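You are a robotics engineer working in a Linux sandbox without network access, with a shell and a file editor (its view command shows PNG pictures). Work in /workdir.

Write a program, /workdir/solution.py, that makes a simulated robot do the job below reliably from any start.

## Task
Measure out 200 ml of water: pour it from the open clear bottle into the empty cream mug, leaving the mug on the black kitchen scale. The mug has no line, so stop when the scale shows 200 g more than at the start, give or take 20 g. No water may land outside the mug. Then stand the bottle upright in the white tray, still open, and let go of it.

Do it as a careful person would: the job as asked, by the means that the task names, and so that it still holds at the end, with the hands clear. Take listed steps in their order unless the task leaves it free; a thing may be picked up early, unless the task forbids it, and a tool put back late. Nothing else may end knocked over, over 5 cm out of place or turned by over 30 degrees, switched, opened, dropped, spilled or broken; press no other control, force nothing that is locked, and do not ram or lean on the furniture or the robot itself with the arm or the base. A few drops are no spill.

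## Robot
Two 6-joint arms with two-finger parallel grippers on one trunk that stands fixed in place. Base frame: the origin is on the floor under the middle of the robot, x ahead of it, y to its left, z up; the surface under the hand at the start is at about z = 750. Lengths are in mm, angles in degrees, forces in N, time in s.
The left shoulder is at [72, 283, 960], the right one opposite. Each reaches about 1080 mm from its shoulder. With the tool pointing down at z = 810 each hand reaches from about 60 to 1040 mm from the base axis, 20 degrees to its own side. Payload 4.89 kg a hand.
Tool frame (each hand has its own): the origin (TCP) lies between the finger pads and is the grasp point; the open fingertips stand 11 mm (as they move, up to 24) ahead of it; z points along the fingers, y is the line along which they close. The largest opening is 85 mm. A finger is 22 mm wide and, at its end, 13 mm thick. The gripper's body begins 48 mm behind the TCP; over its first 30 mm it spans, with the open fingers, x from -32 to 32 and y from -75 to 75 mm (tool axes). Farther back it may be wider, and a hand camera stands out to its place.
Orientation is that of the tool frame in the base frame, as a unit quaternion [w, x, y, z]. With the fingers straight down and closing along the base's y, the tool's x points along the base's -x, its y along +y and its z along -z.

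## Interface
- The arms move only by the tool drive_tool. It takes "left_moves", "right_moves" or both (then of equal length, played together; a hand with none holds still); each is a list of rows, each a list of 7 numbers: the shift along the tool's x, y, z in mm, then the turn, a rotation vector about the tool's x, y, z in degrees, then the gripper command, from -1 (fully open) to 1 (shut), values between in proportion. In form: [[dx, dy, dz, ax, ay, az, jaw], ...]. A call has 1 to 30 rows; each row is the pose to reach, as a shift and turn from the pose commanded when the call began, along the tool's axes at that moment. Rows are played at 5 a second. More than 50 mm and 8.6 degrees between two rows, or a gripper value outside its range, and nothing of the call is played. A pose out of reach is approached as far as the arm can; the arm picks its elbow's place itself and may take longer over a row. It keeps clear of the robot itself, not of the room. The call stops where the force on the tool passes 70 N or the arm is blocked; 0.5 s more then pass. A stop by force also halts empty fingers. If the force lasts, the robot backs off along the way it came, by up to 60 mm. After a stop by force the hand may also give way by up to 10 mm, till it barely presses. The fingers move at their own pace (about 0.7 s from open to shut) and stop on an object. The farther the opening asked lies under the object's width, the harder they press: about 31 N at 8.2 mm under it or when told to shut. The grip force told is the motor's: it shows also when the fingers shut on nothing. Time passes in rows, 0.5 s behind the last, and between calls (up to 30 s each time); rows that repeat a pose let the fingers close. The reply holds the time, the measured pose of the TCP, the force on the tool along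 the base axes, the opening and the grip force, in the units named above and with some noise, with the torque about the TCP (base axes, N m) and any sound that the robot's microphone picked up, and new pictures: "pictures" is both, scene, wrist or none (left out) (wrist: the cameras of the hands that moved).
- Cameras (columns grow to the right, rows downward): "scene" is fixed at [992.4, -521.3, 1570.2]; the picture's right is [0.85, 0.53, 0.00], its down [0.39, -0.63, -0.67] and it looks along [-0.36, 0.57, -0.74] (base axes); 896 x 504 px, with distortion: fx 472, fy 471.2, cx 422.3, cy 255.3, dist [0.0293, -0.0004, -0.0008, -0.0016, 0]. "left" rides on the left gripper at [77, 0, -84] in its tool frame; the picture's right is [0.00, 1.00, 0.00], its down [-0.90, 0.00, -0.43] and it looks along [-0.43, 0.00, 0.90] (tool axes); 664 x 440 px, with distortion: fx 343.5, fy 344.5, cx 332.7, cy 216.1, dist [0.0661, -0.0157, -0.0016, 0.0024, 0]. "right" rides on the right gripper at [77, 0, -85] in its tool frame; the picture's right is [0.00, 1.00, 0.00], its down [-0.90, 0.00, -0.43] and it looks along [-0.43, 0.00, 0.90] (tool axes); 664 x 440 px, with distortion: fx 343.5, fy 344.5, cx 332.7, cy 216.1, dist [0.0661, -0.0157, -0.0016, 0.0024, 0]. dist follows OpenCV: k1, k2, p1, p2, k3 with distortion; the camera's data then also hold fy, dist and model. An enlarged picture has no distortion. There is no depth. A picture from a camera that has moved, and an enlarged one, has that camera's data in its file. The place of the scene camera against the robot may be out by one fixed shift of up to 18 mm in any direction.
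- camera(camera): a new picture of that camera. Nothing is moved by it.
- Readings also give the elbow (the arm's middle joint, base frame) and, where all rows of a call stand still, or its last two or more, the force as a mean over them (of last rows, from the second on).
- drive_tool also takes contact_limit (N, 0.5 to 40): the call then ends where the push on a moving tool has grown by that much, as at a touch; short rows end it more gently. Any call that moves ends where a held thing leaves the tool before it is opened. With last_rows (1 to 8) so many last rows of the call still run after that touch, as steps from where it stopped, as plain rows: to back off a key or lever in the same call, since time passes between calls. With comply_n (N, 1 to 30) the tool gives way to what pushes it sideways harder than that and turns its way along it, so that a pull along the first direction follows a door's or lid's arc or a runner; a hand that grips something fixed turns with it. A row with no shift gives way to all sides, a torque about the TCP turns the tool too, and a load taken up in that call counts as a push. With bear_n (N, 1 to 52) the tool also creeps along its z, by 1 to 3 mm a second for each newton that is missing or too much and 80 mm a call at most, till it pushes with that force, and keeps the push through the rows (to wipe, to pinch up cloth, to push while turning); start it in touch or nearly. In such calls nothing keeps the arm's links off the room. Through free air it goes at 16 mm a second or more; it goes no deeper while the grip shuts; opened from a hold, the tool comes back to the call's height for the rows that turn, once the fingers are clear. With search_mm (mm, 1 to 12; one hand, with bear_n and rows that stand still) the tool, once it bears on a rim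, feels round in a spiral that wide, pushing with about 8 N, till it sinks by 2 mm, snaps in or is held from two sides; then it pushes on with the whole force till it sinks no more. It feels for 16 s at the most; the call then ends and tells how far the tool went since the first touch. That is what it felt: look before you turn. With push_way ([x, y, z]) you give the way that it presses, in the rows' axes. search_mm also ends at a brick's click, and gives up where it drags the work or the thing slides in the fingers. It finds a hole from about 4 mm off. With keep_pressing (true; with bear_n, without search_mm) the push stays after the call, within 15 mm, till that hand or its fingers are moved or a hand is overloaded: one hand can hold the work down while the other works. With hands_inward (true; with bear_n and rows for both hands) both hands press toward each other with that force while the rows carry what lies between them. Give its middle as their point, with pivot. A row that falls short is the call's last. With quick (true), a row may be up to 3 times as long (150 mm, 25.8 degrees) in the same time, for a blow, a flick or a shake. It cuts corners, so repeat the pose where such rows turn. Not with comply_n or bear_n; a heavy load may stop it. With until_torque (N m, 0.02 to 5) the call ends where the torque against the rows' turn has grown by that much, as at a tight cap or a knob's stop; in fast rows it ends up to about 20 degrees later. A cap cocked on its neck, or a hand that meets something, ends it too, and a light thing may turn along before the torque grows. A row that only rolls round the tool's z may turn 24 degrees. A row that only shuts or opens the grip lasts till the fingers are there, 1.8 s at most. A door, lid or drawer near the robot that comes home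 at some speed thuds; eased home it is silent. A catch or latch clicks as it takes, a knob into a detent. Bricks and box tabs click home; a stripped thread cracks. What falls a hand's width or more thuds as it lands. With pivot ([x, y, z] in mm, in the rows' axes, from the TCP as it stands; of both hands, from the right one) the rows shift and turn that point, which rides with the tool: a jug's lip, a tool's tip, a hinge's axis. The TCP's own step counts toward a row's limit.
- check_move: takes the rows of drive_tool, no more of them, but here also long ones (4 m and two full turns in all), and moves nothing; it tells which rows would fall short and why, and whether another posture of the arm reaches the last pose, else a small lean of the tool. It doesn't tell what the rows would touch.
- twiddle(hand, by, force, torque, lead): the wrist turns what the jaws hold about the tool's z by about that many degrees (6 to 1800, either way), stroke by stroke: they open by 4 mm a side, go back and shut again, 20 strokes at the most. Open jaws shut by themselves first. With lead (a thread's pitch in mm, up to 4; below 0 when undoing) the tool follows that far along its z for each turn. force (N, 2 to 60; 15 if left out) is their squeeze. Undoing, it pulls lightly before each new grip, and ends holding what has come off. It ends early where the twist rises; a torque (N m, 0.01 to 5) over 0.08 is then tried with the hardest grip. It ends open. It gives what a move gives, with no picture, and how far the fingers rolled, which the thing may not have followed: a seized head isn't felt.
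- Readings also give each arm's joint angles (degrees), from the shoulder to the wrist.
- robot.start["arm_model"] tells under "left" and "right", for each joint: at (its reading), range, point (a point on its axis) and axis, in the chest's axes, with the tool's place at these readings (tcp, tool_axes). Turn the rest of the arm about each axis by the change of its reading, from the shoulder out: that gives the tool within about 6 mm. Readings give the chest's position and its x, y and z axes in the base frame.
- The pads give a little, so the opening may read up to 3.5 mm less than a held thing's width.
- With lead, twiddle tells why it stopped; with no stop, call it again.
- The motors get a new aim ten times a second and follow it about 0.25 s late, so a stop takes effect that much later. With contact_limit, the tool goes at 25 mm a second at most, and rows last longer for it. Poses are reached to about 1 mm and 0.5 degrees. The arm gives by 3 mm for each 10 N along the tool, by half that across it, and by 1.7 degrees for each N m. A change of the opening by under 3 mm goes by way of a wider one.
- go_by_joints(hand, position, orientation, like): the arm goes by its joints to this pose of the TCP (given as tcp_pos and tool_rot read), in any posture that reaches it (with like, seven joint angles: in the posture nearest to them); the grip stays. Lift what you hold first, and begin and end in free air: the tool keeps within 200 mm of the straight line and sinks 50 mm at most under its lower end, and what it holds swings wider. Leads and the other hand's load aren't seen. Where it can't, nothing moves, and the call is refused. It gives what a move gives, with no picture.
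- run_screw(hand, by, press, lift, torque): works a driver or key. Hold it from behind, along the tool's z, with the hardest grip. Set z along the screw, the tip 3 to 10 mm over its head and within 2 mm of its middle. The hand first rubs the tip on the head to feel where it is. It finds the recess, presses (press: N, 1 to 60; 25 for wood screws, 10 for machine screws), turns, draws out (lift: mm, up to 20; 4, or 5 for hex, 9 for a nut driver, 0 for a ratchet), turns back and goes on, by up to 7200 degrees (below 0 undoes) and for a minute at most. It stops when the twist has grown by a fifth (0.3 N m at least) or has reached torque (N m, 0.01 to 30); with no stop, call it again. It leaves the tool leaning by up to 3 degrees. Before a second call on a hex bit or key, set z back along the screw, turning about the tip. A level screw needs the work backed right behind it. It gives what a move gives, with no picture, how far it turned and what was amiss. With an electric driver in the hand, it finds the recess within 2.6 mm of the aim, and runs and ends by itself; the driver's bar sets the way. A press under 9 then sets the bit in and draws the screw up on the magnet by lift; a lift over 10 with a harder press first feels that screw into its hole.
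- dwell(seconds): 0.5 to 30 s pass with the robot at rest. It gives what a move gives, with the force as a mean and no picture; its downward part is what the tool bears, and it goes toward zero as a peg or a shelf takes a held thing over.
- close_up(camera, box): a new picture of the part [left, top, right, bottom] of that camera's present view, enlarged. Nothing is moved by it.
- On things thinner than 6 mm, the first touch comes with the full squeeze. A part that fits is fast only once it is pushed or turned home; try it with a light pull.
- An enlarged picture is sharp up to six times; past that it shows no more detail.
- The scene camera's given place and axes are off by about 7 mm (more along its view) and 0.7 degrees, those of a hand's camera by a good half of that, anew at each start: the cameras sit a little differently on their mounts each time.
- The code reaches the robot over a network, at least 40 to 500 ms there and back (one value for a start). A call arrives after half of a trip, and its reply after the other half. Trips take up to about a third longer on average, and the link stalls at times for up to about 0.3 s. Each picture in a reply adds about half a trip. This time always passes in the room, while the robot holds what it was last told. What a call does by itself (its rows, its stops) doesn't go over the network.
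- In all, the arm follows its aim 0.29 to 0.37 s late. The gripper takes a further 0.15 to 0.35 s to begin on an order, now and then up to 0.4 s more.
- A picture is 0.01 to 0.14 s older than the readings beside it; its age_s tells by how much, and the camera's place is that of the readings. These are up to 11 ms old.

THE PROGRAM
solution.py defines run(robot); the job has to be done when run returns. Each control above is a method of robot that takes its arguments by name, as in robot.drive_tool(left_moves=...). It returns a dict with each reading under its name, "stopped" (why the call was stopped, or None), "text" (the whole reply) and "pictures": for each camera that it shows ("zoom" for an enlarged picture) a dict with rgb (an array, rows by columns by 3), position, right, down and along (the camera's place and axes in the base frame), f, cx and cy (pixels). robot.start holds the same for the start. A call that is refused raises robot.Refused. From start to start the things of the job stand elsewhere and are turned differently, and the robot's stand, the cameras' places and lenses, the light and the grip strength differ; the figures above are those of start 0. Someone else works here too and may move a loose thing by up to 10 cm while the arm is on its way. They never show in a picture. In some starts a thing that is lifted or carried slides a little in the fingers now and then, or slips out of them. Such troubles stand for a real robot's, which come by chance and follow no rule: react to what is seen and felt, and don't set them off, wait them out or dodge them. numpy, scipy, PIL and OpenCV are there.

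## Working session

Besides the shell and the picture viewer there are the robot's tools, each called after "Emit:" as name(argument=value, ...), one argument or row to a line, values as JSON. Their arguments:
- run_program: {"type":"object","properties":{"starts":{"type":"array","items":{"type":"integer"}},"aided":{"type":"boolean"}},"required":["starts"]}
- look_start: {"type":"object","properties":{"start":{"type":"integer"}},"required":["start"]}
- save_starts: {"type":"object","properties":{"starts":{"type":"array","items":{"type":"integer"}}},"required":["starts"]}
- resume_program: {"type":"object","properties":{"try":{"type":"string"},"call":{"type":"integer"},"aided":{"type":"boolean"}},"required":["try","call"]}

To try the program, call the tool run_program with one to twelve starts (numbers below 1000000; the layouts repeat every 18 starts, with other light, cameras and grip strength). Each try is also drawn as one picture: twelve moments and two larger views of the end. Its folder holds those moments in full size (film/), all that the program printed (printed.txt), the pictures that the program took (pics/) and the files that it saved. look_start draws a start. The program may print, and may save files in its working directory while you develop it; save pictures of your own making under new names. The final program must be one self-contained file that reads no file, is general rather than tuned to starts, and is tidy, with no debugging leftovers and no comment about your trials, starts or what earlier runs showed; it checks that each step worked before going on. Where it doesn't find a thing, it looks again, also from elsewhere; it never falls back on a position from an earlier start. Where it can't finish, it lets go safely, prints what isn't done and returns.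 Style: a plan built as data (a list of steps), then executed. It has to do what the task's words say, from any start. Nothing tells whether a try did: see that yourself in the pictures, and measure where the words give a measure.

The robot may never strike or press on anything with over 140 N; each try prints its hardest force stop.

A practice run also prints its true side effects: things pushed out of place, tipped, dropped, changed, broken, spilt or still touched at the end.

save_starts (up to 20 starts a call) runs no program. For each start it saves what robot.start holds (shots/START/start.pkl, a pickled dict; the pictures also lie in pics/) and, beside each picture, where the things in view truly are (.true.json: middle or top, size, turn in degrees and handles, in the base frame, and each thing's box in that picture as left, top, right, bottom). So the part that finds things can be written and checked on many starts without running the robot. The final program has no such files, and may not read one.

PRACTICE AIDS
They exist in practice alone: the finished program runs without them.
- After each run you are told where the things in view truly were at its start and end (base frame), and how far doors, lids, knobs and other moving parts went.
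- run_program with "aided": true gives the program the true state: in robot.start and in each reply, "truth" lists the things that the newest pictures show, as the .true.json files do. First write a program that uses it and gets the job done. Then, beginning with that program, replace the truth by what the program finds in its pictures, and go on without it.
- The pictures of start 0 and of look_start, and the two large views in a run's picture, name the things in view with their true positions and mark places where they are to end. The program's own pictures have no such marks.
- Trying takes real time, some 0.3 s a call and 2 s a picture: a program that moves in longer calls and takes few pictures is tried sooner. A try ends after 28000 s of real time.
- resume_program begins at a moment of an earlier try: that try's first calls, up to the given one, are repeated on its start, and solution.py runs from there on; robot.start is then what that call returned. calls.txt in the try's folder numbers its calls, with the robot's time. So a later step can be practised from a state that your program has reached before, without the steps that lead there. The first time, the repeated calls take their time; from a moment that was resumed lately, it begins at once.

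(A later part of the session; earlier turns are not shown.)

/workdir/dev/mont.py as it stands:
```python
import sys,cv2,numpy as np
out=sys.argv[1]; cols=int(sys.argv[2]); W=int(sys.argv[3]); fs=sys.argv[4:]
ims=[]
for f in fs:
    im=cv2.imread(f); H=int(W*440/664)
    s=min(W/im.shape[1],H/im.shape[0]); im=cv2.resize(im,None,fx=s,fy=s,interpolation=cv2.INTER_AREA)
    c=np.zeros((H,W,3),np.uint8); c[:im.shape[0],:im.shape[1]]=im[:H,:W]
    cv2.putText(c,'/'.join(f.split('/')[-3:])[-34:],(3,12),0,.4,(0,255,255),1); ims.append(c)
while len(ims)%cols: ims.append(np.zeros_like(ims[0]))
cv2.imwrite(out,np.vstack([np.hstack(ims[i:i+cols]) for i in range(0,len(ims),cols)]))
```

Emit:
run_program(
  starts=[510,511,512,513,514,515,516,517,518,519,520,521],
)

```text
start 510: the program ran to its end; ended at 135 s after 91 calls; force stops 0; side effects: none; picture: runs/019_start510/film.png
truly, at the start (base frame, mm): water bottle middle [722.0, -47.0, 856.0], turned -113.0 degrees; mug middle [828.0, 132.0, 815.0], turned -90.0 degrees; piece tray middle [832.0, -335.0, 761.0], turned 45.0 degrees
truly, at the end (base frame, mm): water bottle middle [828.0, -324.0, 860.0], turned -129.0 degrees; mug middle [828.0, 132.0, 815.0], turned -90.0 degrees; piece tray middle [832.0, -335.0, 761.0], turned 45.0 degrees; kitchen scale middle [810.0, 150.0, 759.0], turned -90.0 degrees; lid middle [850.0, 350.0, 756.0], turned -90.0 degrees; kitchen scale tare button middle [724.0, 95.0, 769.0], slid to -0.0 (shut 0.0, open 2.0); camera shutter middle [1073.0, 141.0, 1225.0], slid to 22.0 (shut 0.0, open 22.0); top brick middle [1025.0, 164.0, 787.0], turned -92.0 degrees; middle brick middle [1025.0, 164.0, 777.0], turned -92.0 degrees; lower brick middle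 [1025.0, 164.0, 768.0], turned -92.0 degrees; disc middle [1028.0, 223.0, 756.0], turned -40.0 degrees; block middle [1017.0, 164.0, 758.0], turned -92.0 degrees; foot brick middle [1033.0, 163.0, 758.0], turned -92.0 degrees; level dial middle [1047.0, -290.0, 788.0], turned to 0.0 degrees (shut 0.0, open 70.0); save key middle [1049.0, -246.0, 781.0], slid to -0.0 (shut 0.0, open 2.0); new key middle [1049.0, -212.0, 781.0], slid to -0.0 (shut 0.0, open 2.0)
truly, parts that move: camera shutter slides from 0 (shut) to 22 (open) mm: 22 at the start, 22 to 22 on the way, 22 at the end; kitchen scale tare button slides from 0 (shut) to 2 (open) mm: -0 at the start, -0 to -0 on the way, -0 at the end; read key slides from 0 (shut) to 2 (open) mm: -0 at the start, -0 to -0 on the way, -0 at the end; hint key slides from 0 (shut) to 2 (open) mm: -0 at the start, -0 to -0 on the way, -0 at the end; new key slides from 0 (shut) to 2 (open) mm: -0 at the start, -0 to -0 on the way, -0 at the end; save key slides from 0 (shut) to 2 (open) mm: -0 at the start, -0 to -0 on the way, -0 at the end; level dial turns from 0 (shut) to 70 (open) degrees: 0 at the start, 0 to 0 on the way, 0 at the end
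find the mug, the tray and the bottle: done
note what the scale shows: 300 g
take the bottle: done
pour the water into the mug: 198 g
stand the bottle in the tray: done
check the amount: 198 g

start 511: the program ran to its end; ended at 131 s after 91 calls; force stops 0; side effects: none; picture: runs/019_start511/film.png
truly, at the start (base frame, mm): water bottle middle [716.0, -37.0, 856.0], turned 81.0 degrees; mug middle [828.0, 132.0, 815.0], turned -90.0 degrees; piece tray middle [797.0, -329.0, 761.0], turned -14.0 degrees
truly, at the end (base frame, mm): water bottle middle [796.0, -336.0, 860.0], turned 66.0 degrees; mug middle [828.0, 132.0, 815.0], turned -90.0 degrees; piece tray middle [797.0, -329.0, 761.0], turned -14.0 degrees; kitchen scale middle [810.0, 150.0, 759.0], turned -90.0 degrees; lid middle [850.0, 350.0, 756.0], turned -90.0 degrees; kitchen scale tare button middle [724.0, 95.0, 769.0], slid to -0.0 (shut 0.0, open 2.0); camera shutter middle [1073.0, 141.0, 1225.0], slid to 22.0 (shut 0.0, open 22.0); top brick middle [1025.0, 164.0, 787.0], turned -92.0 degrees; middle brick middle [1025.0, 164.0, 777.0], turned -92.0 degrees; lower brick middle [1025.0, 164.0, 768.0], turned -92.0 degrees; disc middle [1028.0, 224.0, 756.0], turned -40.0 degrees; block middle [1017.0, 164.0, 758.0], turned -92.0 degrees; foot brick middle [1033.0, 164.0, 758.0], turned -92.0 degrees; level dial middle [1047.0, -290.0, 788.0], turned to 0.0 degrees (shut 0.0, open 70.0); disc middle [1089.0, 161.0, 756.0], turned 60.0 degrees; save key middle [1049.0, -246.0, 781.0], slid to -0.0 (shut 0.0, open 2.0)
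truly, parts that move: camera shutter slides from 0 (shut) to 22 (open) mm: 22 at the start, 22 to 22 on the way, 22 at the end; kitchen scale tare button slides from 0 (shut) to 2 (open) mm: -0 at the start, -0 to -0 on the way, -0 at the end; read key slides from 0 (shut) to 2 (open) mm: -0 at the start, -0 to -0 on the way, -0 at the end; hint key slides from 0 (shut) to 2 (open) mm: -0 at the start, -0 to -0 on the way, -0 at the end; new key slides from 0 (shut) to 2 (open) mm: -0 at the start, -0 to -0 on the way, -0 at the end; save key slides from 0 (shut) to 2 (open) mm: -0 at the start, -0 to -0 on the way, -0 at the end; level dial turns from 0 (shut) to 70 (open) degrees: 0 at the start, 0 to 0 on the way, 0 at the end
find the mug, the tray and the bottle: done
note what the scale shows: 300 g
take the bottle: done
pour the water into the mug: 200 g
stand the bottle in the tray: done
check the amount: 200 g

start 512: the program ran to its end; ended at 146 s after 91 calls; force stops 0; side effects: none; picture: runs/019_start512/film.png
truly, at the start (base frame, mm): water bottle middle [762.0, -83.0, 856.0], turned 123.0 degrees; mug middle [828.0, 132.0, 815.0], turned -90.0 degrees; piece tray middle [820.0, -374.0, 761.0], turned -91.0 degrees; kitchen scale tare button middle [724.0, 95.0, 769.0], slid to -0.0 (shut 0.0, open 2.0); kitchen scale middle [810.0, 150.0, 759.0], turned -90.0 degrees
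truly, at the end (base frame, mm): water bottle middle [820.0, -372.0, 860.0], turned 112.0 degrees; mug middle [828.0, 132.0, 815.0], turned -90.0 degrees; piece tray middle [820.0, -374.0, 761.0], turned -91.0 degrees; kitchen scale middle [810.0, 150.0, 759.0], turned -90.0 degrees; lid middle [850.0, 350.0, 756.0], turned -90.0 degrees; kitchen scale tare button middle [724.0, 95.0, 769.0], slid to -0.0 (shut 0.0, open 2.0); camera shutter middle [1073.0, 141.0, 1225.0], slid to 22.0 (shut 0.0, open 22.0); top brick middle [1025.0, 164.0, 787.0], turned -92.0 degrees; middle brick middle [1025.0, 164.0, 777.0], turned -92.0 degrees; lower brick middle [1025.0, 164.0, 768.0], turned -92.0 degrees; block middle [1017.0, 164.0, 758.0], turned -92.0 degrees; disc middle [1028.0, 223.0, 756.0], turned -40.0 degrees; foot brick middle [1033.0, 163.0, 758.0], turned -92.0 degrees; level dial middle [1047.0, -290.0, 788.0], turned to 0.0 degrees (shut 0.0, open 70.0); save key middle [1049.0, -246.0, 781.0], slid to -0.0 (shut 0.0, open 2.0); disc middle [1089.0, 160.0, 756.0], turned 60.0 degrees
truly, parts that move: kitchen scale tare button slides from 0 (shut) to 2 (open) mm: -0 at the start, -0 to -0 on the way, -0 at the end; camera shutter slides from 0 (shut) to 22 (open) mm: 22 at the start, 22 to 22 on the way, 22 at the end; read key slides from 0 (shut) to 2 (open) mm: -0 at the start, -0 to -0 on the way, -0 at the end; hint key slides from 0 (shut) to 2 (open) mm: -0 at the start, -0 to -0 on the way, -0 at the end; new key slides from 0 (shut) to 2 (open) mm: -0 at the start, -0 to -0 on the way, -0 at the end; save key slides from 0 (shut) to 2 (open) mm: -0 at the start, -0 to -0 on the way, -0 at the end; level dial turns from 0 (shut) to 70 (open) degrees: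 0 at the start, 0 to 0 on the way, 0 at the end
find the mug, the tray and the bottle: done
note what the scale shows: 300 g
take the bottle: done
pour the water into the mug: 195 g
stand the bottle in the tray: done
check the amount: 195 g

start 513: the program ran to its end; ended at 143 s after 93 calls; force stops 0; side effects: none; picture: runs/019_start513/film.png
truly, at the start (base frame, mm): water bottle middle [768.0, 34.0, 856.0], turned -15.0 degrees; mug middle [828.0, 232.0, 815.0], turned -90.0 degrees; piece tray middle [819.0, -224.0, 761.0], turned 168.0 degrees; kitchen scale tare button middle [724.0, 195.0, 769.0], slid to -0.0 (shut 0.0, open 2.0)
truly, at the end (base frame, mm): water bottle middle [814.0, -220.0, 860.0], turned -30.0 degrees; mug middle [828.0, 232.0, 815.0], turned -90.0 degrees; piece tray middle [819.0, -224.0, 761.0], turned 168.0 degrees; kitchen scale middle [810.0, 250.0, 759.0], turned -90.0 degrees; kitchen scale tare button middle [724.0, 195.0, 769.0], slid to -0.0 (shut 0.0, open 2.0); camera shutter middle [1073.0, 241.0, 1225.0], slid to 22.0 (shut 0.0, open 22.0); top brick middle [1025.0, 264.0, 787.0], turned -92.0 degrees; middle brick middle [1025.0, 264.0, 777.0], turned -92.0 degrees; lower brick middle [1025.0, 264.0, 768.0], turned -92.0 degrees; block middle [1017.0, 264.0, 758.0], turned -92.0 degrees; disc middle [1028.0, 323.0, 756.0], turned -40.0 degrees; foot brick middle [1033.0, 263.0, 758.0], turned -92.0 degrees; level dial middle [1047.0, -190.0, 788.0], turned to 0.0 degrees (shut 0.0, open 70.0); save key middle [1049.0, -146.0, 781.0], slid to -0.0 (shut 0.0, open 2.0); disc middle [1089.0, 260.0, 756.0], turned 60.0 degrees; new key middle [1049.0, -112.0, 781.0], slid to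 -0.0 (shut 0.0, open 2.0)
truly, parts that move: kitchen scale tare button slides from 0 (shut) to 2 (open) mm: -0 at the start, -0 to -0 on the way, -0 at the end; camera shutter slides from 0 (shut) to 22 (open) mm: 22 at the start, 22 to 22 on the way, 22 at the end; read key slides from 0 (shut) to 2 (open) mm: -0 at the start, -0 to -0 on the way, -0 at the end; hint key slides from 0 (shut) to 2 (open) mm: -0 at the start, -0 to -0 on the way, -0 at the end; new key slides from 0 (shut) to 2 (open) mm: -0 at the start, -0 to -0 on the way, -0 at the end; save key slides from 0 (shut) to 2 (open) mm: -0 at the start, -0 to -0 on the way, -0 at the end; level dial turns from 0 (shut) to 70 (open) degrees: 0 at the start, 0 to 0 on the way, 0 at the end
find the mug, the tray and the bottle: done
note what the scale shows: 300 g
take the bottle: done
pour the water into the mug: 200 g
stand the bottle in the tray: done
check the amount: 200 g

start 514: the program ran to its end; ended at 156 s after 93 calls; force stops 0; side effects: none; picture: runs/019_start514/film.png
truly, at the start (base frame, mm): water bottle middle [848.0, -62.0, 856.0], turned -142.0 degrees; mug middle [778.0, 132.0, 815.0], turned -90.0 degrees; piece tray middle [771.0, -247.0, 761.0], turned -178.0 degrees; kitchen scale tare button middle [674.0, 95.0, 769.0], slid to -0.0 (shut 0.0, open 2.0); kitchen scale middle [760.0, 150.0, 759.0], turned -90.0 degrees
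truly, at the end (base frame, mm): water bottle middle [769.0, -244.0, 860.0], turned -158.0 degrees; mug middle [778.0, 132.0, 815.0], turned -90.0 degrees; piece tray middle [771.0, -247.0, 761.0], turned -178.0 degrees; kitchen scale middle [760.0, 150.0, 759.0], turned -90.0 degrees; kitchen scale tare button middle [674.0, 95.0, 769.0], slid to -0.0 (shut 0.0, open 2.0); camera shutter middle [1023.0, 141.0, 1225.0], slid to 22.0 (shut 0.0, open 22.0); top brick middle [975.0, 164.0, 787.0], turned -92.0 degrees; middle brick middle [975.0, 164.0, 777.0], turned -92.0 degrees; lower brick middle [975.0, 164.0, 768.0], turned -92.0 degrees; disc middle [978.0, 224.0, 756.0], turned -40.0 degrees; block middle [967.0, 164.0, 758.0], turned -92.0 degrees; foot brick middle [983.0, 164.0, 758.0], turned -92.0 degrees; level dial middle [997.0, -290.0, 788.0], turned to 0.0 degrees (shut 0.0, open 70.0); save key middle [999.0, -246.0, 781.0], slid to -0.0 (shut 0.0, open 2.0); new key middle [999.0, -212.0, 781.0], slid to -0.0 (shut 0.0, open 2.0); key box middle [995.0, -220.0, 765.0], turned -90.0 degrees
truly, parts that move: kitchen scale tare button slides from 0 (shut) to 2 (open) mm: -0 at the start, -0 to -0 on the way, -0 at the end; camera shutter slides from 0 (shut) to 22 (open) mm: 22 at the start, 22 to 22 on the way, 22 at the end; read key slides from 0 (shut) to 2 (open) mm: -0 at the start, -0 to -0 on the way, -0 at the end; hint key slides from 0 (shut) to 2 (open) mm: -0 at the start, -0 to -0 on the way, -0 at the end; new key slides from 0 (shut) to 2 (open) mm: -0 at the start, -0 to -0 on the way, -0 at the end; save key slides from 0 (shut) to 2 (open) mm: -0 at the start, -0 to -0 on the way, -0 at the end; level dial turns from 0 (shut) to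 70 (open) degrees: 0 at the start, 0 to 0 on the way, 0 at the end
find the mug, the tray and the bottle: done
note what the scale shows: 300 g
take the bottle: done
pour the water into the mug: 199 g
stand the bottle in the tray: done
check the amount: 199 g

start 515: the program ran to its end; ended at 177 s after 93 calls; force stops 0; side effects: none; picture: runs/019_start515/film.png
truly, at the start (base frame, mm): water bottle middle [847.0, -111.0, 856.0], turned -78.0 degrees; mug middle [828.0, 132.0, 815.0], turned -90.0 degrees; piece tray middle [774.0, -360.0, 761.0], turned 135.0 degrees; kitchen scale tare button middle [724.0, 95.0, 769.0], slid to -0.0 (shut 0.0, open 2.0)
truly, at the end (base frame, mm): water bottle middle [771.0, -347.0, 860.0], turned -81.0 degrees; mug middle [828.0, 132.0, 815.0], turned -90.0 degrees; piece tray middle [774.0, -360.0, 761.0], turned 135.0 degrees; kitchen scale middle [810.0, 150.0, 759.0], turned -90.0 degrees; lid middle [850.0, 350.0, 756.0], turned -90.0 degrees; kitchen scale tare button middle [724.0, 95.0, 769.0], slid to -0.0 (shut 0.0, open 2.0); top brick middle [1025.0, 164.0, 787.0], turned -92.0 degrees; middle brick middle [1025.0, 164.0, 777.0], turned -92.0 degrees; lower brick middle [1025.0, 164.0, 768.0], turned -92.0 degrees; block middle [1017.0, 164.0, 758.0], turned -92.0 degrees; disc middle [1028.0, 224.0, 756.0], turned -40.0 degrees; foot brick middle [1033.0, 164.0, 758.0], turned -92.0 degrees; disc middle [1089.0, 161.0, 756.0], turned 60.0 degrees
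truly, parts that move: kitchen scale tare button slides from 0 (shut) to 2 (open) mm: -0 at the start, -0 to -0 on the way, -0 at the end; read key slides from 0 (shut) to 2 (open) mm: -0 at the start, -0 to -0 on the way, -0 at the end; hint key slides from 0 (shut) to 2 (open) mm: -0 at the start, -0 to -0 on the way, -0 at the end; new key slides from 0 (shut) to 2 (open) mm: -0 at the start, -0 to -0 on the way, -0 at the end; save key slides from 0 (shut) to 2 (open) mm: -0 at the start, -0 to -0 on the way, -0 at the end; level dial turns from 0 (shut) to 70 (open) degrees: 0 at the start, 0 to 0 on the way, 0 at the end
find the mug, the tray and the bottle: done
note what the scale shows: 300 g
take the bottle: done
pour the water into the mug: 201 g
stand the bottle in the tray: done
check the amount: 201 g

start 516: the program ran to its end; ended at 131 s after 91 calls; force stops 0; side effects: none; picture: runs/019_start516/film.png
truly, at the start (base frame, mm): water bottle middle [792.0, -51.0, 856.0], turned 157.0 degrees; mug middle [828.0, 182.0, 815.0], turned -90.0 degrees; piece tray middle [821.0, -279.0, 761.0], turned 20.0 degrees
truly, at the end (base frame, mm): water bottle middle [819.0, -275.0, 860.0], turned 147.0 degrees; mug middle [828.0, 182.0, 815.0], turned -90.0 degrees; piece tray middle [821.0, -279.0, 761.0], turned 20.0 degrees; kitchen scale middle [810.0, 200.0, 759.0], turned -90.0 degrees; lid middle [850.0, 400.0, 756.0], turned -90.0 degrees; kitchen scale tare button middle [724.0, 145.0, 769.0], slid to -0.0 (shut 0.0, open 2.0); camera shutter middle [1073.0, 191.0, 1225.0], slid to 22.0 (shut 0.0, open 22.0); top brick middle [1025.0, 214.0, 787.0], turned -92.0 degrees; middle brick middle [1025.0,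 214.0, 777.0], turned -92.0 degrees; lower brick middle [1025.0, 214.0, 768.0], turned -92.0 degrees; block middle [1017.0, 214.0, 758.0], turned -92.0 degrees; disc middle [1028.0, 273.0, 756.0], turned -40.0 degrees; foot brick middle [1033.0, 213.0, 758.0], turned -92.0 degrees; level dial middle [1047.0, -240.0, 788.0], turned to 0.0 degrees (shut 0.0, open 70.0); save key middle [1049.0, -196.0, 781.0], slid to -0.0 (shut 0.0, open 2.0); new key middle [1049.0, -162.0, 781.0], slid to -0.0 (shut 0.0, open 2.0)
truly, parts that move: camera shutter slides from 0 (shut) to 22 (open) mm: 22 at the start, 22 to 22 on the way, 22 at the end; kitchen scale tare button slides from 0 (shut) to 2 (open) mm: -0 at the start, -0 to -0 on the way, -0 at the end; read key slides from 0 (shut) to 2 (open) mm: -0 at the start, -0 to -0 on the way, -0 at the end; hint key slides from 0 (shut) to 2 (open) mm: -0 at the start, -0 to -0 on the way, -0 at the end; new key slides from 0 (shut) to 2 (open) mm: -0 at the start, -0 to -0 on the way, -0 at the end; save key slides from 0 (shut) to 2 (open) mm: -0 at the start, -0 to -0 on the way, -0 at the end; level dial turns from 0 (shut) to 70 (open) degrees: 0 at the start, 0 to 0 on the way, 0 at the end
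find the mug, the tray and the bottle: done
note what the scale shows: 300 g
take the bottle: done
pour the water into the mug: 201 g
stand the bottle in the tray: done
check the amount: 201 g

start 517: the program ran to its end; ended at 141 s after 91 calls; force stops 0; side effects: none; picture: runs/019_start517/film.png
truly, at the start (base frame, mm): water bottle middle [764.0, -11.0, 856.0], turned -122.0 degrees; mug middle [828.0, 182.0, 815.0], turned -90.0 degrees; piece tray middle [815.0, -315.0, 761.0], turned 120.0 degrees; kitchen scale tare button middle [724.0, 145.0, 769.0], slid to -0.0 (shut 0.0, open 2.0); kitchen scale middle [810.0, 200.0, 759.0], turned -90.0 degrees
truly, at the end (base frame, mm): water bottle middle [810.0, -300.0, 860.0], turned -131.0 degrees; mug middle [828.0, 182.0, 815.0], turned -90.0 degrees; piece tray middle [815.0, -315.0, 761.0], turned 120.0 degrees; kitchen scale middle [810.0, 200.0, 759.0], turned -90.0 degrees; kitchen scale tare button middle [724.0, 145.0, 769.0], slid to -0.0 (shut 0.0, open 2.0); camera shutter middle [1073.0, 191.0, 1225.0], slid to 22.0 (shut 0.0, open 22.0); top brick middle [1025.0, 214.0, 787.0], turned -92.0 degrees; middle brick middle [1025.0, 214.0, 777.0], turned -92.0 degrees; lower brick middle [1025.0, 214.0, 768.0], turned -92.0 degrees; disc middle [1028.0, 273.0, 756.0], turned -40.0 degrees; block middle [1017.0, 214.0, 758.0], turned -92.0 degrees; foot brick middle [1033.0, 213.0, 758.0], turned -92.0 degrees; level dial middle [1047.0, -240.0, 788.0], turned to 0.0 degrees (shut 0.0, open 70.0); save key middle [1049.0, -196.0, 781.0], slid to -0.0 (shut 0.0, open 2.0); disc middle [1089.0, 210.0, 756.0], turned 60.0 degrees; new key middle [1049.0, -162.0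, 781.0], slid to -0.0 (shut 0.0, open 2.0)
truly, parts that move: kitchen scale tare button slides from 0 (shut) to 2 (open) mm: -0 at the start, -0 to -0 on the way, -0 at the end; camera shutter slides from 0 (shut) to 22 (open) mm: 22 at the start, 22 to 22 on the way, 22 at the end; read key slides from 0 (shut) to 2 (open) mm: -0 at the start, -0 to -0 on the way, -0 at the end; hint key slides from 0 (shut) to 2 (open) mm: -0 at the start, -0 to -0 on the way, -0 at the end; new key slides from 0 (shut) to 2 (open) mm: -0 at the start, -0 to -0 on the way, -0 at the end; save key slides from 0 (shut) to 2 (open) mm: -0 at the start, -0 to -0 on the way, -0 at the end; level dial turns from 0 (shut) to 70 (open) degrees: 0 at the start, 0 to 0 on the way, 0 at the end
find the mug, the tray and the bottle: done
note what the scale shows: 300 g
take the bottle: done
pour the water into the mug: 198 g
stand the bottle in the tray: done
check the amount: 198 g

start 518: the program ran to its end; ended at 157 s after 88 calls; force stops 0; side effects: none; picture: runs/019_start518/film.png
truly, at the start (base frame, mm): water bottle middle [898.0, 30.0, 856.0], turned -163.0 degrees; mug middle [828.0, 232.0, 815.0], turned -90.0 degrees; piece tray middle [895.0, -203.0, 761.0], turned 8.0 degrees; kitchen scale tare button middle [724.0, 195.0, 769.0], slid to -0.0 (shut 0.0, open 2.0)
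truly, at the end (base frame, mm): water bottle middle [891.0, -201.0, 860.0], turned -173.0 degrees; mug middle [828.0, 232.0, 815.0], turned -90.0 degrees; piece tray middle [895.0, -203.0, 761.0], turned 8.0 degrees; kitchen scale middle [810.0, 250.0, 759.0], turned -90.0 degrees; kitchen scale tare button middle [724.0, 195.0, 769.0], slid to -0.0 (shut 0.0, open 2.0); level dial middle [1047.0, -190.0, 788.0], turned to 0.0 degrees (shut 0.0, open 70.0); camera shutter middle [1073.0, 241.0, 1225.0], slid to 22.0 (shut 0.0, open 22.0); save key middle [1049.0, -146.0, 781.0], slid to -0.0 (shut 0.0, open 2.0); top brick middle [1025.0, 264.0, 787.0], turned -92.0 degrees; new key middle [1049.0, -112.0, 781.0], slid to -0.0 (shut 0.0, open 2.0); middle brick middle [1025.0, 264.0, 777.0], turned -92.0 degrees; key box middle [1045.0, -120.0, 765.0], turned -90.0 degrees; lower brick middle [1025.0, 264.0, 768.0], turned -92.0 degrees; hint key middle [1049.0, -78.0, 781.0], slid to -0.0 (shut 0.0, open 2.0); block middle [1017.0, 264.0, 758.0], turned -92.0 degrees; foot brick middle [1033.0, 264.0, 758.0], turned -92.0 degrees
truly, parts that move: kitchen scale tare button slides from 0 (shut) to 2 (open) mm: -0 at the start, -0 to -0 on the way, -0 at the end; camera shutter slides from 0 (shut) to 22 (open) mm: 22 at the start, 22 to 22 on the way, 22 at the end; read key slides from 0 (shut) to 2 (open) mm: -0 at the start, -0 to -0 on the way, -0 at the end; hint key slides from 0 (shut) to 2 (open) mm: -0 at the start, -0 to -0 on the way, -0 at the end; new key slides from 0 (shut) to 2 (open) mm: -0 at the start, -0 to -0 on the way, -0 at the end; save key slides from 0 (shut) to 2 (open) mm: -0 at the start, -0 to -0 on the way, -0 at the end; level dial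 turns from 0 (shut) to 70 (open) degrees: 0 at the start, 0 to 0 on the way, 0 at the end
find the mug, the tray and the bottle: done
note what the scale shows: 300 g
take the bottle: done
pour the water into the mug: 195 g
stand the bottle in the tray: done
check the amount: 195 g

start 519: the program ran to its end; ended at 187 s after 94 calls; force stops 0; side effects: none; picture: runs/019_start519/film.png
truly, at the start (base frame, mm): water bottle middle [763.0, 31.0, 856.0], turned -131.0 degrees; mug middle [828.0, 182.0, 815.0], turned -90.0 degrees; piece tray middle [841.0, -191.0, 761.0], turned -17.0 degrees
truly, at the end (base frame, mm): water bottle middle [838.0, -193.0, 860.0], turned -148.0 degrees; mug middle [828.0, 182.0, 815.0], turned -90.0 degrees; piece tray middle [841.0, -191.0, 761.0], turned -17.0 degrees; kitchen scale middle [810.0, 200.0, 759.0], turned -90.0 degrees; lid middle [850.0, 400.0, 756.0], turned -90.0 degrees; kitchen scale tare button middle [724.0, 145.0, 769.0], slid to -0.0 (shut 0.0, open 2.0); camera shutter middle [1073.0, 191.0, 1225.0], slid to 22.0 (shut 0.0, open 22.0); top brick middle [1025.0, 214.0, 787.0], turned -92.0 degrees; middle brick middle [1025.0, 214.0, 777.0], turned -92.0 degrees; lower brick middle [1025.0, 214.0, 768.0], turned -92.0 degrees; disc middle [1028.0, 274.0, 756.0], turned -40.0 degrees; block middle [1017.0, 214.0, 758.0], turned -92.0 degrees; level dial middle [1047.0, -240.0, 788.0], turned to 0.0 degrees (shut 0.0, open 70.0); foot brick middle [1033.0, 214.0, 758.0], turned -92.0 degrees; save key middle [1049.0, -196.0, 781.0], slid to -0.0 (shut 0.0, open 2.0); new key middle [1049.0, -162.0, 781.0], slid to -0.0 (shut 0.0, open 2.0)
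truly, parts that move: camera shutter slides from 0 (shut) to 22 (open) mm: 22 at the start, 22 to 22 on the way, 22 at the end; kitchen scale tare button slides from 0 (shut) to 2 (open) mm: -0 at the start, -0 to -0 on the way, -0 at the end; read key slides from 0 (shut) to 2 (open) mm: -0 at the start, -0 to -0 on the way, -0 at the end; hint key slides from 0 (shut) to 2 (open) mm: -0 at the start, -0 to -0 on the way, -0 at the end; new key slides from 0 (shut) to 2 (open) mm: -0 at the start, -0 to -0 on the way, -0 at the end; save key slides from 0 (shut) to 2 (open) mm: -0 at the start, -0 to -0 on the way, -0 at the end; level dial turns from 0 (shut) to 70 (open) degrees: 0 at the start, 0 to 0 on the way, 0 at the end
find the mug, the tray and the bottle: done
note what the scale shows: 300 g
take the bottle: done
pour the water into the mug: 202 g
stand the bottle in the tray: done
check the amount: 202 g

start 520: the program ran to its end; ended at 138 s after 89 calls; force stops 0; side effects: none; picture: runs/019_start520/film.png
truly, at the start (base frame, mm): water bottle middle [837.0, 11.0, 856.0], turned 7.0 degrees; mug middle [878.0, 182.0, 815.0], turned -90.0 degrees; piece tray middle [834.0, -143.0, 761.0], turned -91.0 degrees
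truly, at the end (base frame, mm): water bottle middle [836.0, -149.0, 860.0], turned -8.0 degrees; mug middle [878.0, 182.0, 815.0], turned -90.0 degrees; piece tray middle [834.0, -143.0, 761.0], turned -91.0 degrees; kitchen scale middle [860.0, 200.0, 759.0], turned -90.0 degrees; lid middle [900.0, 400.0, 756.0], turned -90.0 degrees; kitchen scale tare button middle [774.0, 145.0, 769.0], slid to -0.0 (shut 0.0, open 2.0); camera shutter middle [1123.0, 191.0, 1225.0], slid to 22.0 (shut 0.0, open 22.0); top brick middle [1075.0, 214.0, 787.0], turned -92.0 degrees; middle brick middle [1075.0, 214.0, 777.0], turned -92.0 degrees; lower brick middle [1075.0, 214.0, 768.0], turned -92.0 degrees; disc middle [1078.0, 273.0, 756.0], turned -40.0 degrees; block middle [1067.0, 214.0, 758.0], turned -92.0 degrees; foot brick middle [1083.0, 213.0, 758.0], turned -92.0 degrees; disc middle [1139.0, 210.0, 756.0], turned 60.0 degrees; new key middle [1099.0, -162.0, 781.0], slid to -0.0 (shut 0.0, open 2.0); hint key middle [1099.0, -128.0, 781.0], slid to -0.0 (shut 0.0, open 2.0)
truly, parts that move: kitchen scale tare button slides from 0 (shut) to 2 (open) mm: -0 at the start, -0 to -0 on the way, -0 at the end; camera shutter slides from 0 (shut) to 22 (open) mm: 22 at the start, 22 to 22 on the way, 22 at the end; read key slides from 0 (shut) to 2 (open) mm: -0 at the start, -0 to -0 on the way, -0 at the end; hint key slides from 0 (shut) to 2 (open) mm: -0 at the start, -0 to -0 on the way, -0 at the end; new key slides from 0 (shut) to 2 (open) mm: -0 at the start, -0 to -0 on the way, -0 at the end; save key slides from 0 (shut) to 2 (open) mm: -0 at the start, -0 to -0 on the way, -0 at the end; level dial turns from 0 (shut) to 70 (open) degrees: 0 at the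 start, 0 to 0 on the way, 0 at the end
find the mug, the tray and the bottle: done
note what the scale shows: 300 g
take the bottle: done
pour the water into the mug: 196 g
stand the bottle in the tray: done
check the amount: 196 g

start 521: the program ran to its end; ended at 233 s after 158 calls; force stops 0; side effects: none; picture: runs/019_start521/film.png
truly, at the start (base frame, mm): water bottle middle [888.0, 8.0, 856.0], turned -30.0 degrees; mug middle [828.0, 132.0, 815.0], turned -90.0 degrees; piece tray middle [809.0, -335.0, 761.0], turned -44.0 degrees; kitchen scale tare button middle [724.0, 95.0, 769.0], slid to -0.0 (shut 0.0, open 2.0); kitchen scale middle [810.0, 150.0, 759.0], turned -90.0 degrees; lid middle [850.0, 350.0, 756.0], turned -90.0 degrees
truly, at the end (base frame, mm): water bottle middle [805.0, -325.0, 860.0], turned -41.0 degrees; mug middle [828.0, 132.0, 815.0], turned -90.0 degrees; piece tray middle [809.0, -335.0, 761.0], turned -44.0 degrees; lid middle [850.0, 350.0, 756.0], turned -90.0 degrees; camera shutter middle [1073.0, 141.0, 1225.0], slid to 22.0 (shut 0.0, open 22.0); kitchen scale middle [810.0, 150.0, 759.0], turned -90.0 degrees; kitchen scale tare button middle [724.0, 95.0, 769.0], slid to -0.0 (shut 0.0, open 2.0); top brick middle [1025.0, 164.0, 787.0], turned -92.0 degrees; middle brick middle [1025.0, 164.0, 777.0], turned -92.0 degrees; disc middle [1028.0, 223.0, 756.0], turned -40.0 degrees; lower brick middle [1025.0, 164.0, 768.0], turned -92.0 degrees; block middle [1017.0, 164.0, 758.0], turned -92.0 degrees; foot brick middle [1033.0, 163.0, 758.0], turned -92.0 degrees; level dial middle [1047.0, -290.0, 788.0], turned to 0.0 degrees (shut 0.0, open 70.0); save key middle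 [1049.0, -246.0, 781.0], slid to -0.0 (shut 0.0, open 2.0); new key middle [1049.0, -212.0, 781.0], slid to -0.0 (shut 0.0, open 2.0)
truly, parts that move: kitchen scale tare button slides from 0 (shut) to 2 (open) mm: -0 at the start, -0 to -0 on the way, -0 at the end; camera shutter slides from 0 (shut) to 22 (open) mm: 22 at the start, 22 to 22 on the way, 22 at the end; read key slides from 0 (shut) to 2 (open) mm: -0 at the start, -0 to -0 on the way, -0 at the end; hint key slides from 0 (shut) to 2 (open) mm: -0 at the start, -0 to -0 on the way, -0 at the end; new key slides from 0 (shut) to 2 (open) mm: -0 at the start, -0 to -0 on the way, -0 at the end; save key slides from 0 (shut) to 2 (open) mm: -0 at the start, -0 to -0 on the way, -0 at the end; level dial turns from 0 (shut) to 70 (open) degrees: 0 at the start, 0 to 0 on the way, 0 at the end
find the mug, the tray and the bottle: done
note what the scale shows: 300 g
take the bottle: the bottle has slid 40 mm in the fingers
take the bottle: the bottle has slid 22 mm in the fingers
take the bottle: the bottle has slid 42 mm in the fingers
take the bottle: done
pour the water into the mug: 195 g
stand the bottle in the tray: done
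check the amount: 195 g
```

```bash
cd /workdir && fs=""; for d in runs/019_start*; do fs="$fs $(ls $d/pics/*.png | sort | tail -1)"; done; python dev/mont.py dev/end019.png 4 480 $fs; python -c "
for s in (9000,27001,45002,63003,81004,99005,123457,234568,345679,456791,567892,678913): print(s,s%18)"
```

```text
9000 0
27001 1
45002 2
63003 3
81004 4
99005 5
123457 13
234568 10
345679 7
456791 5
567892 10
678913 7
```

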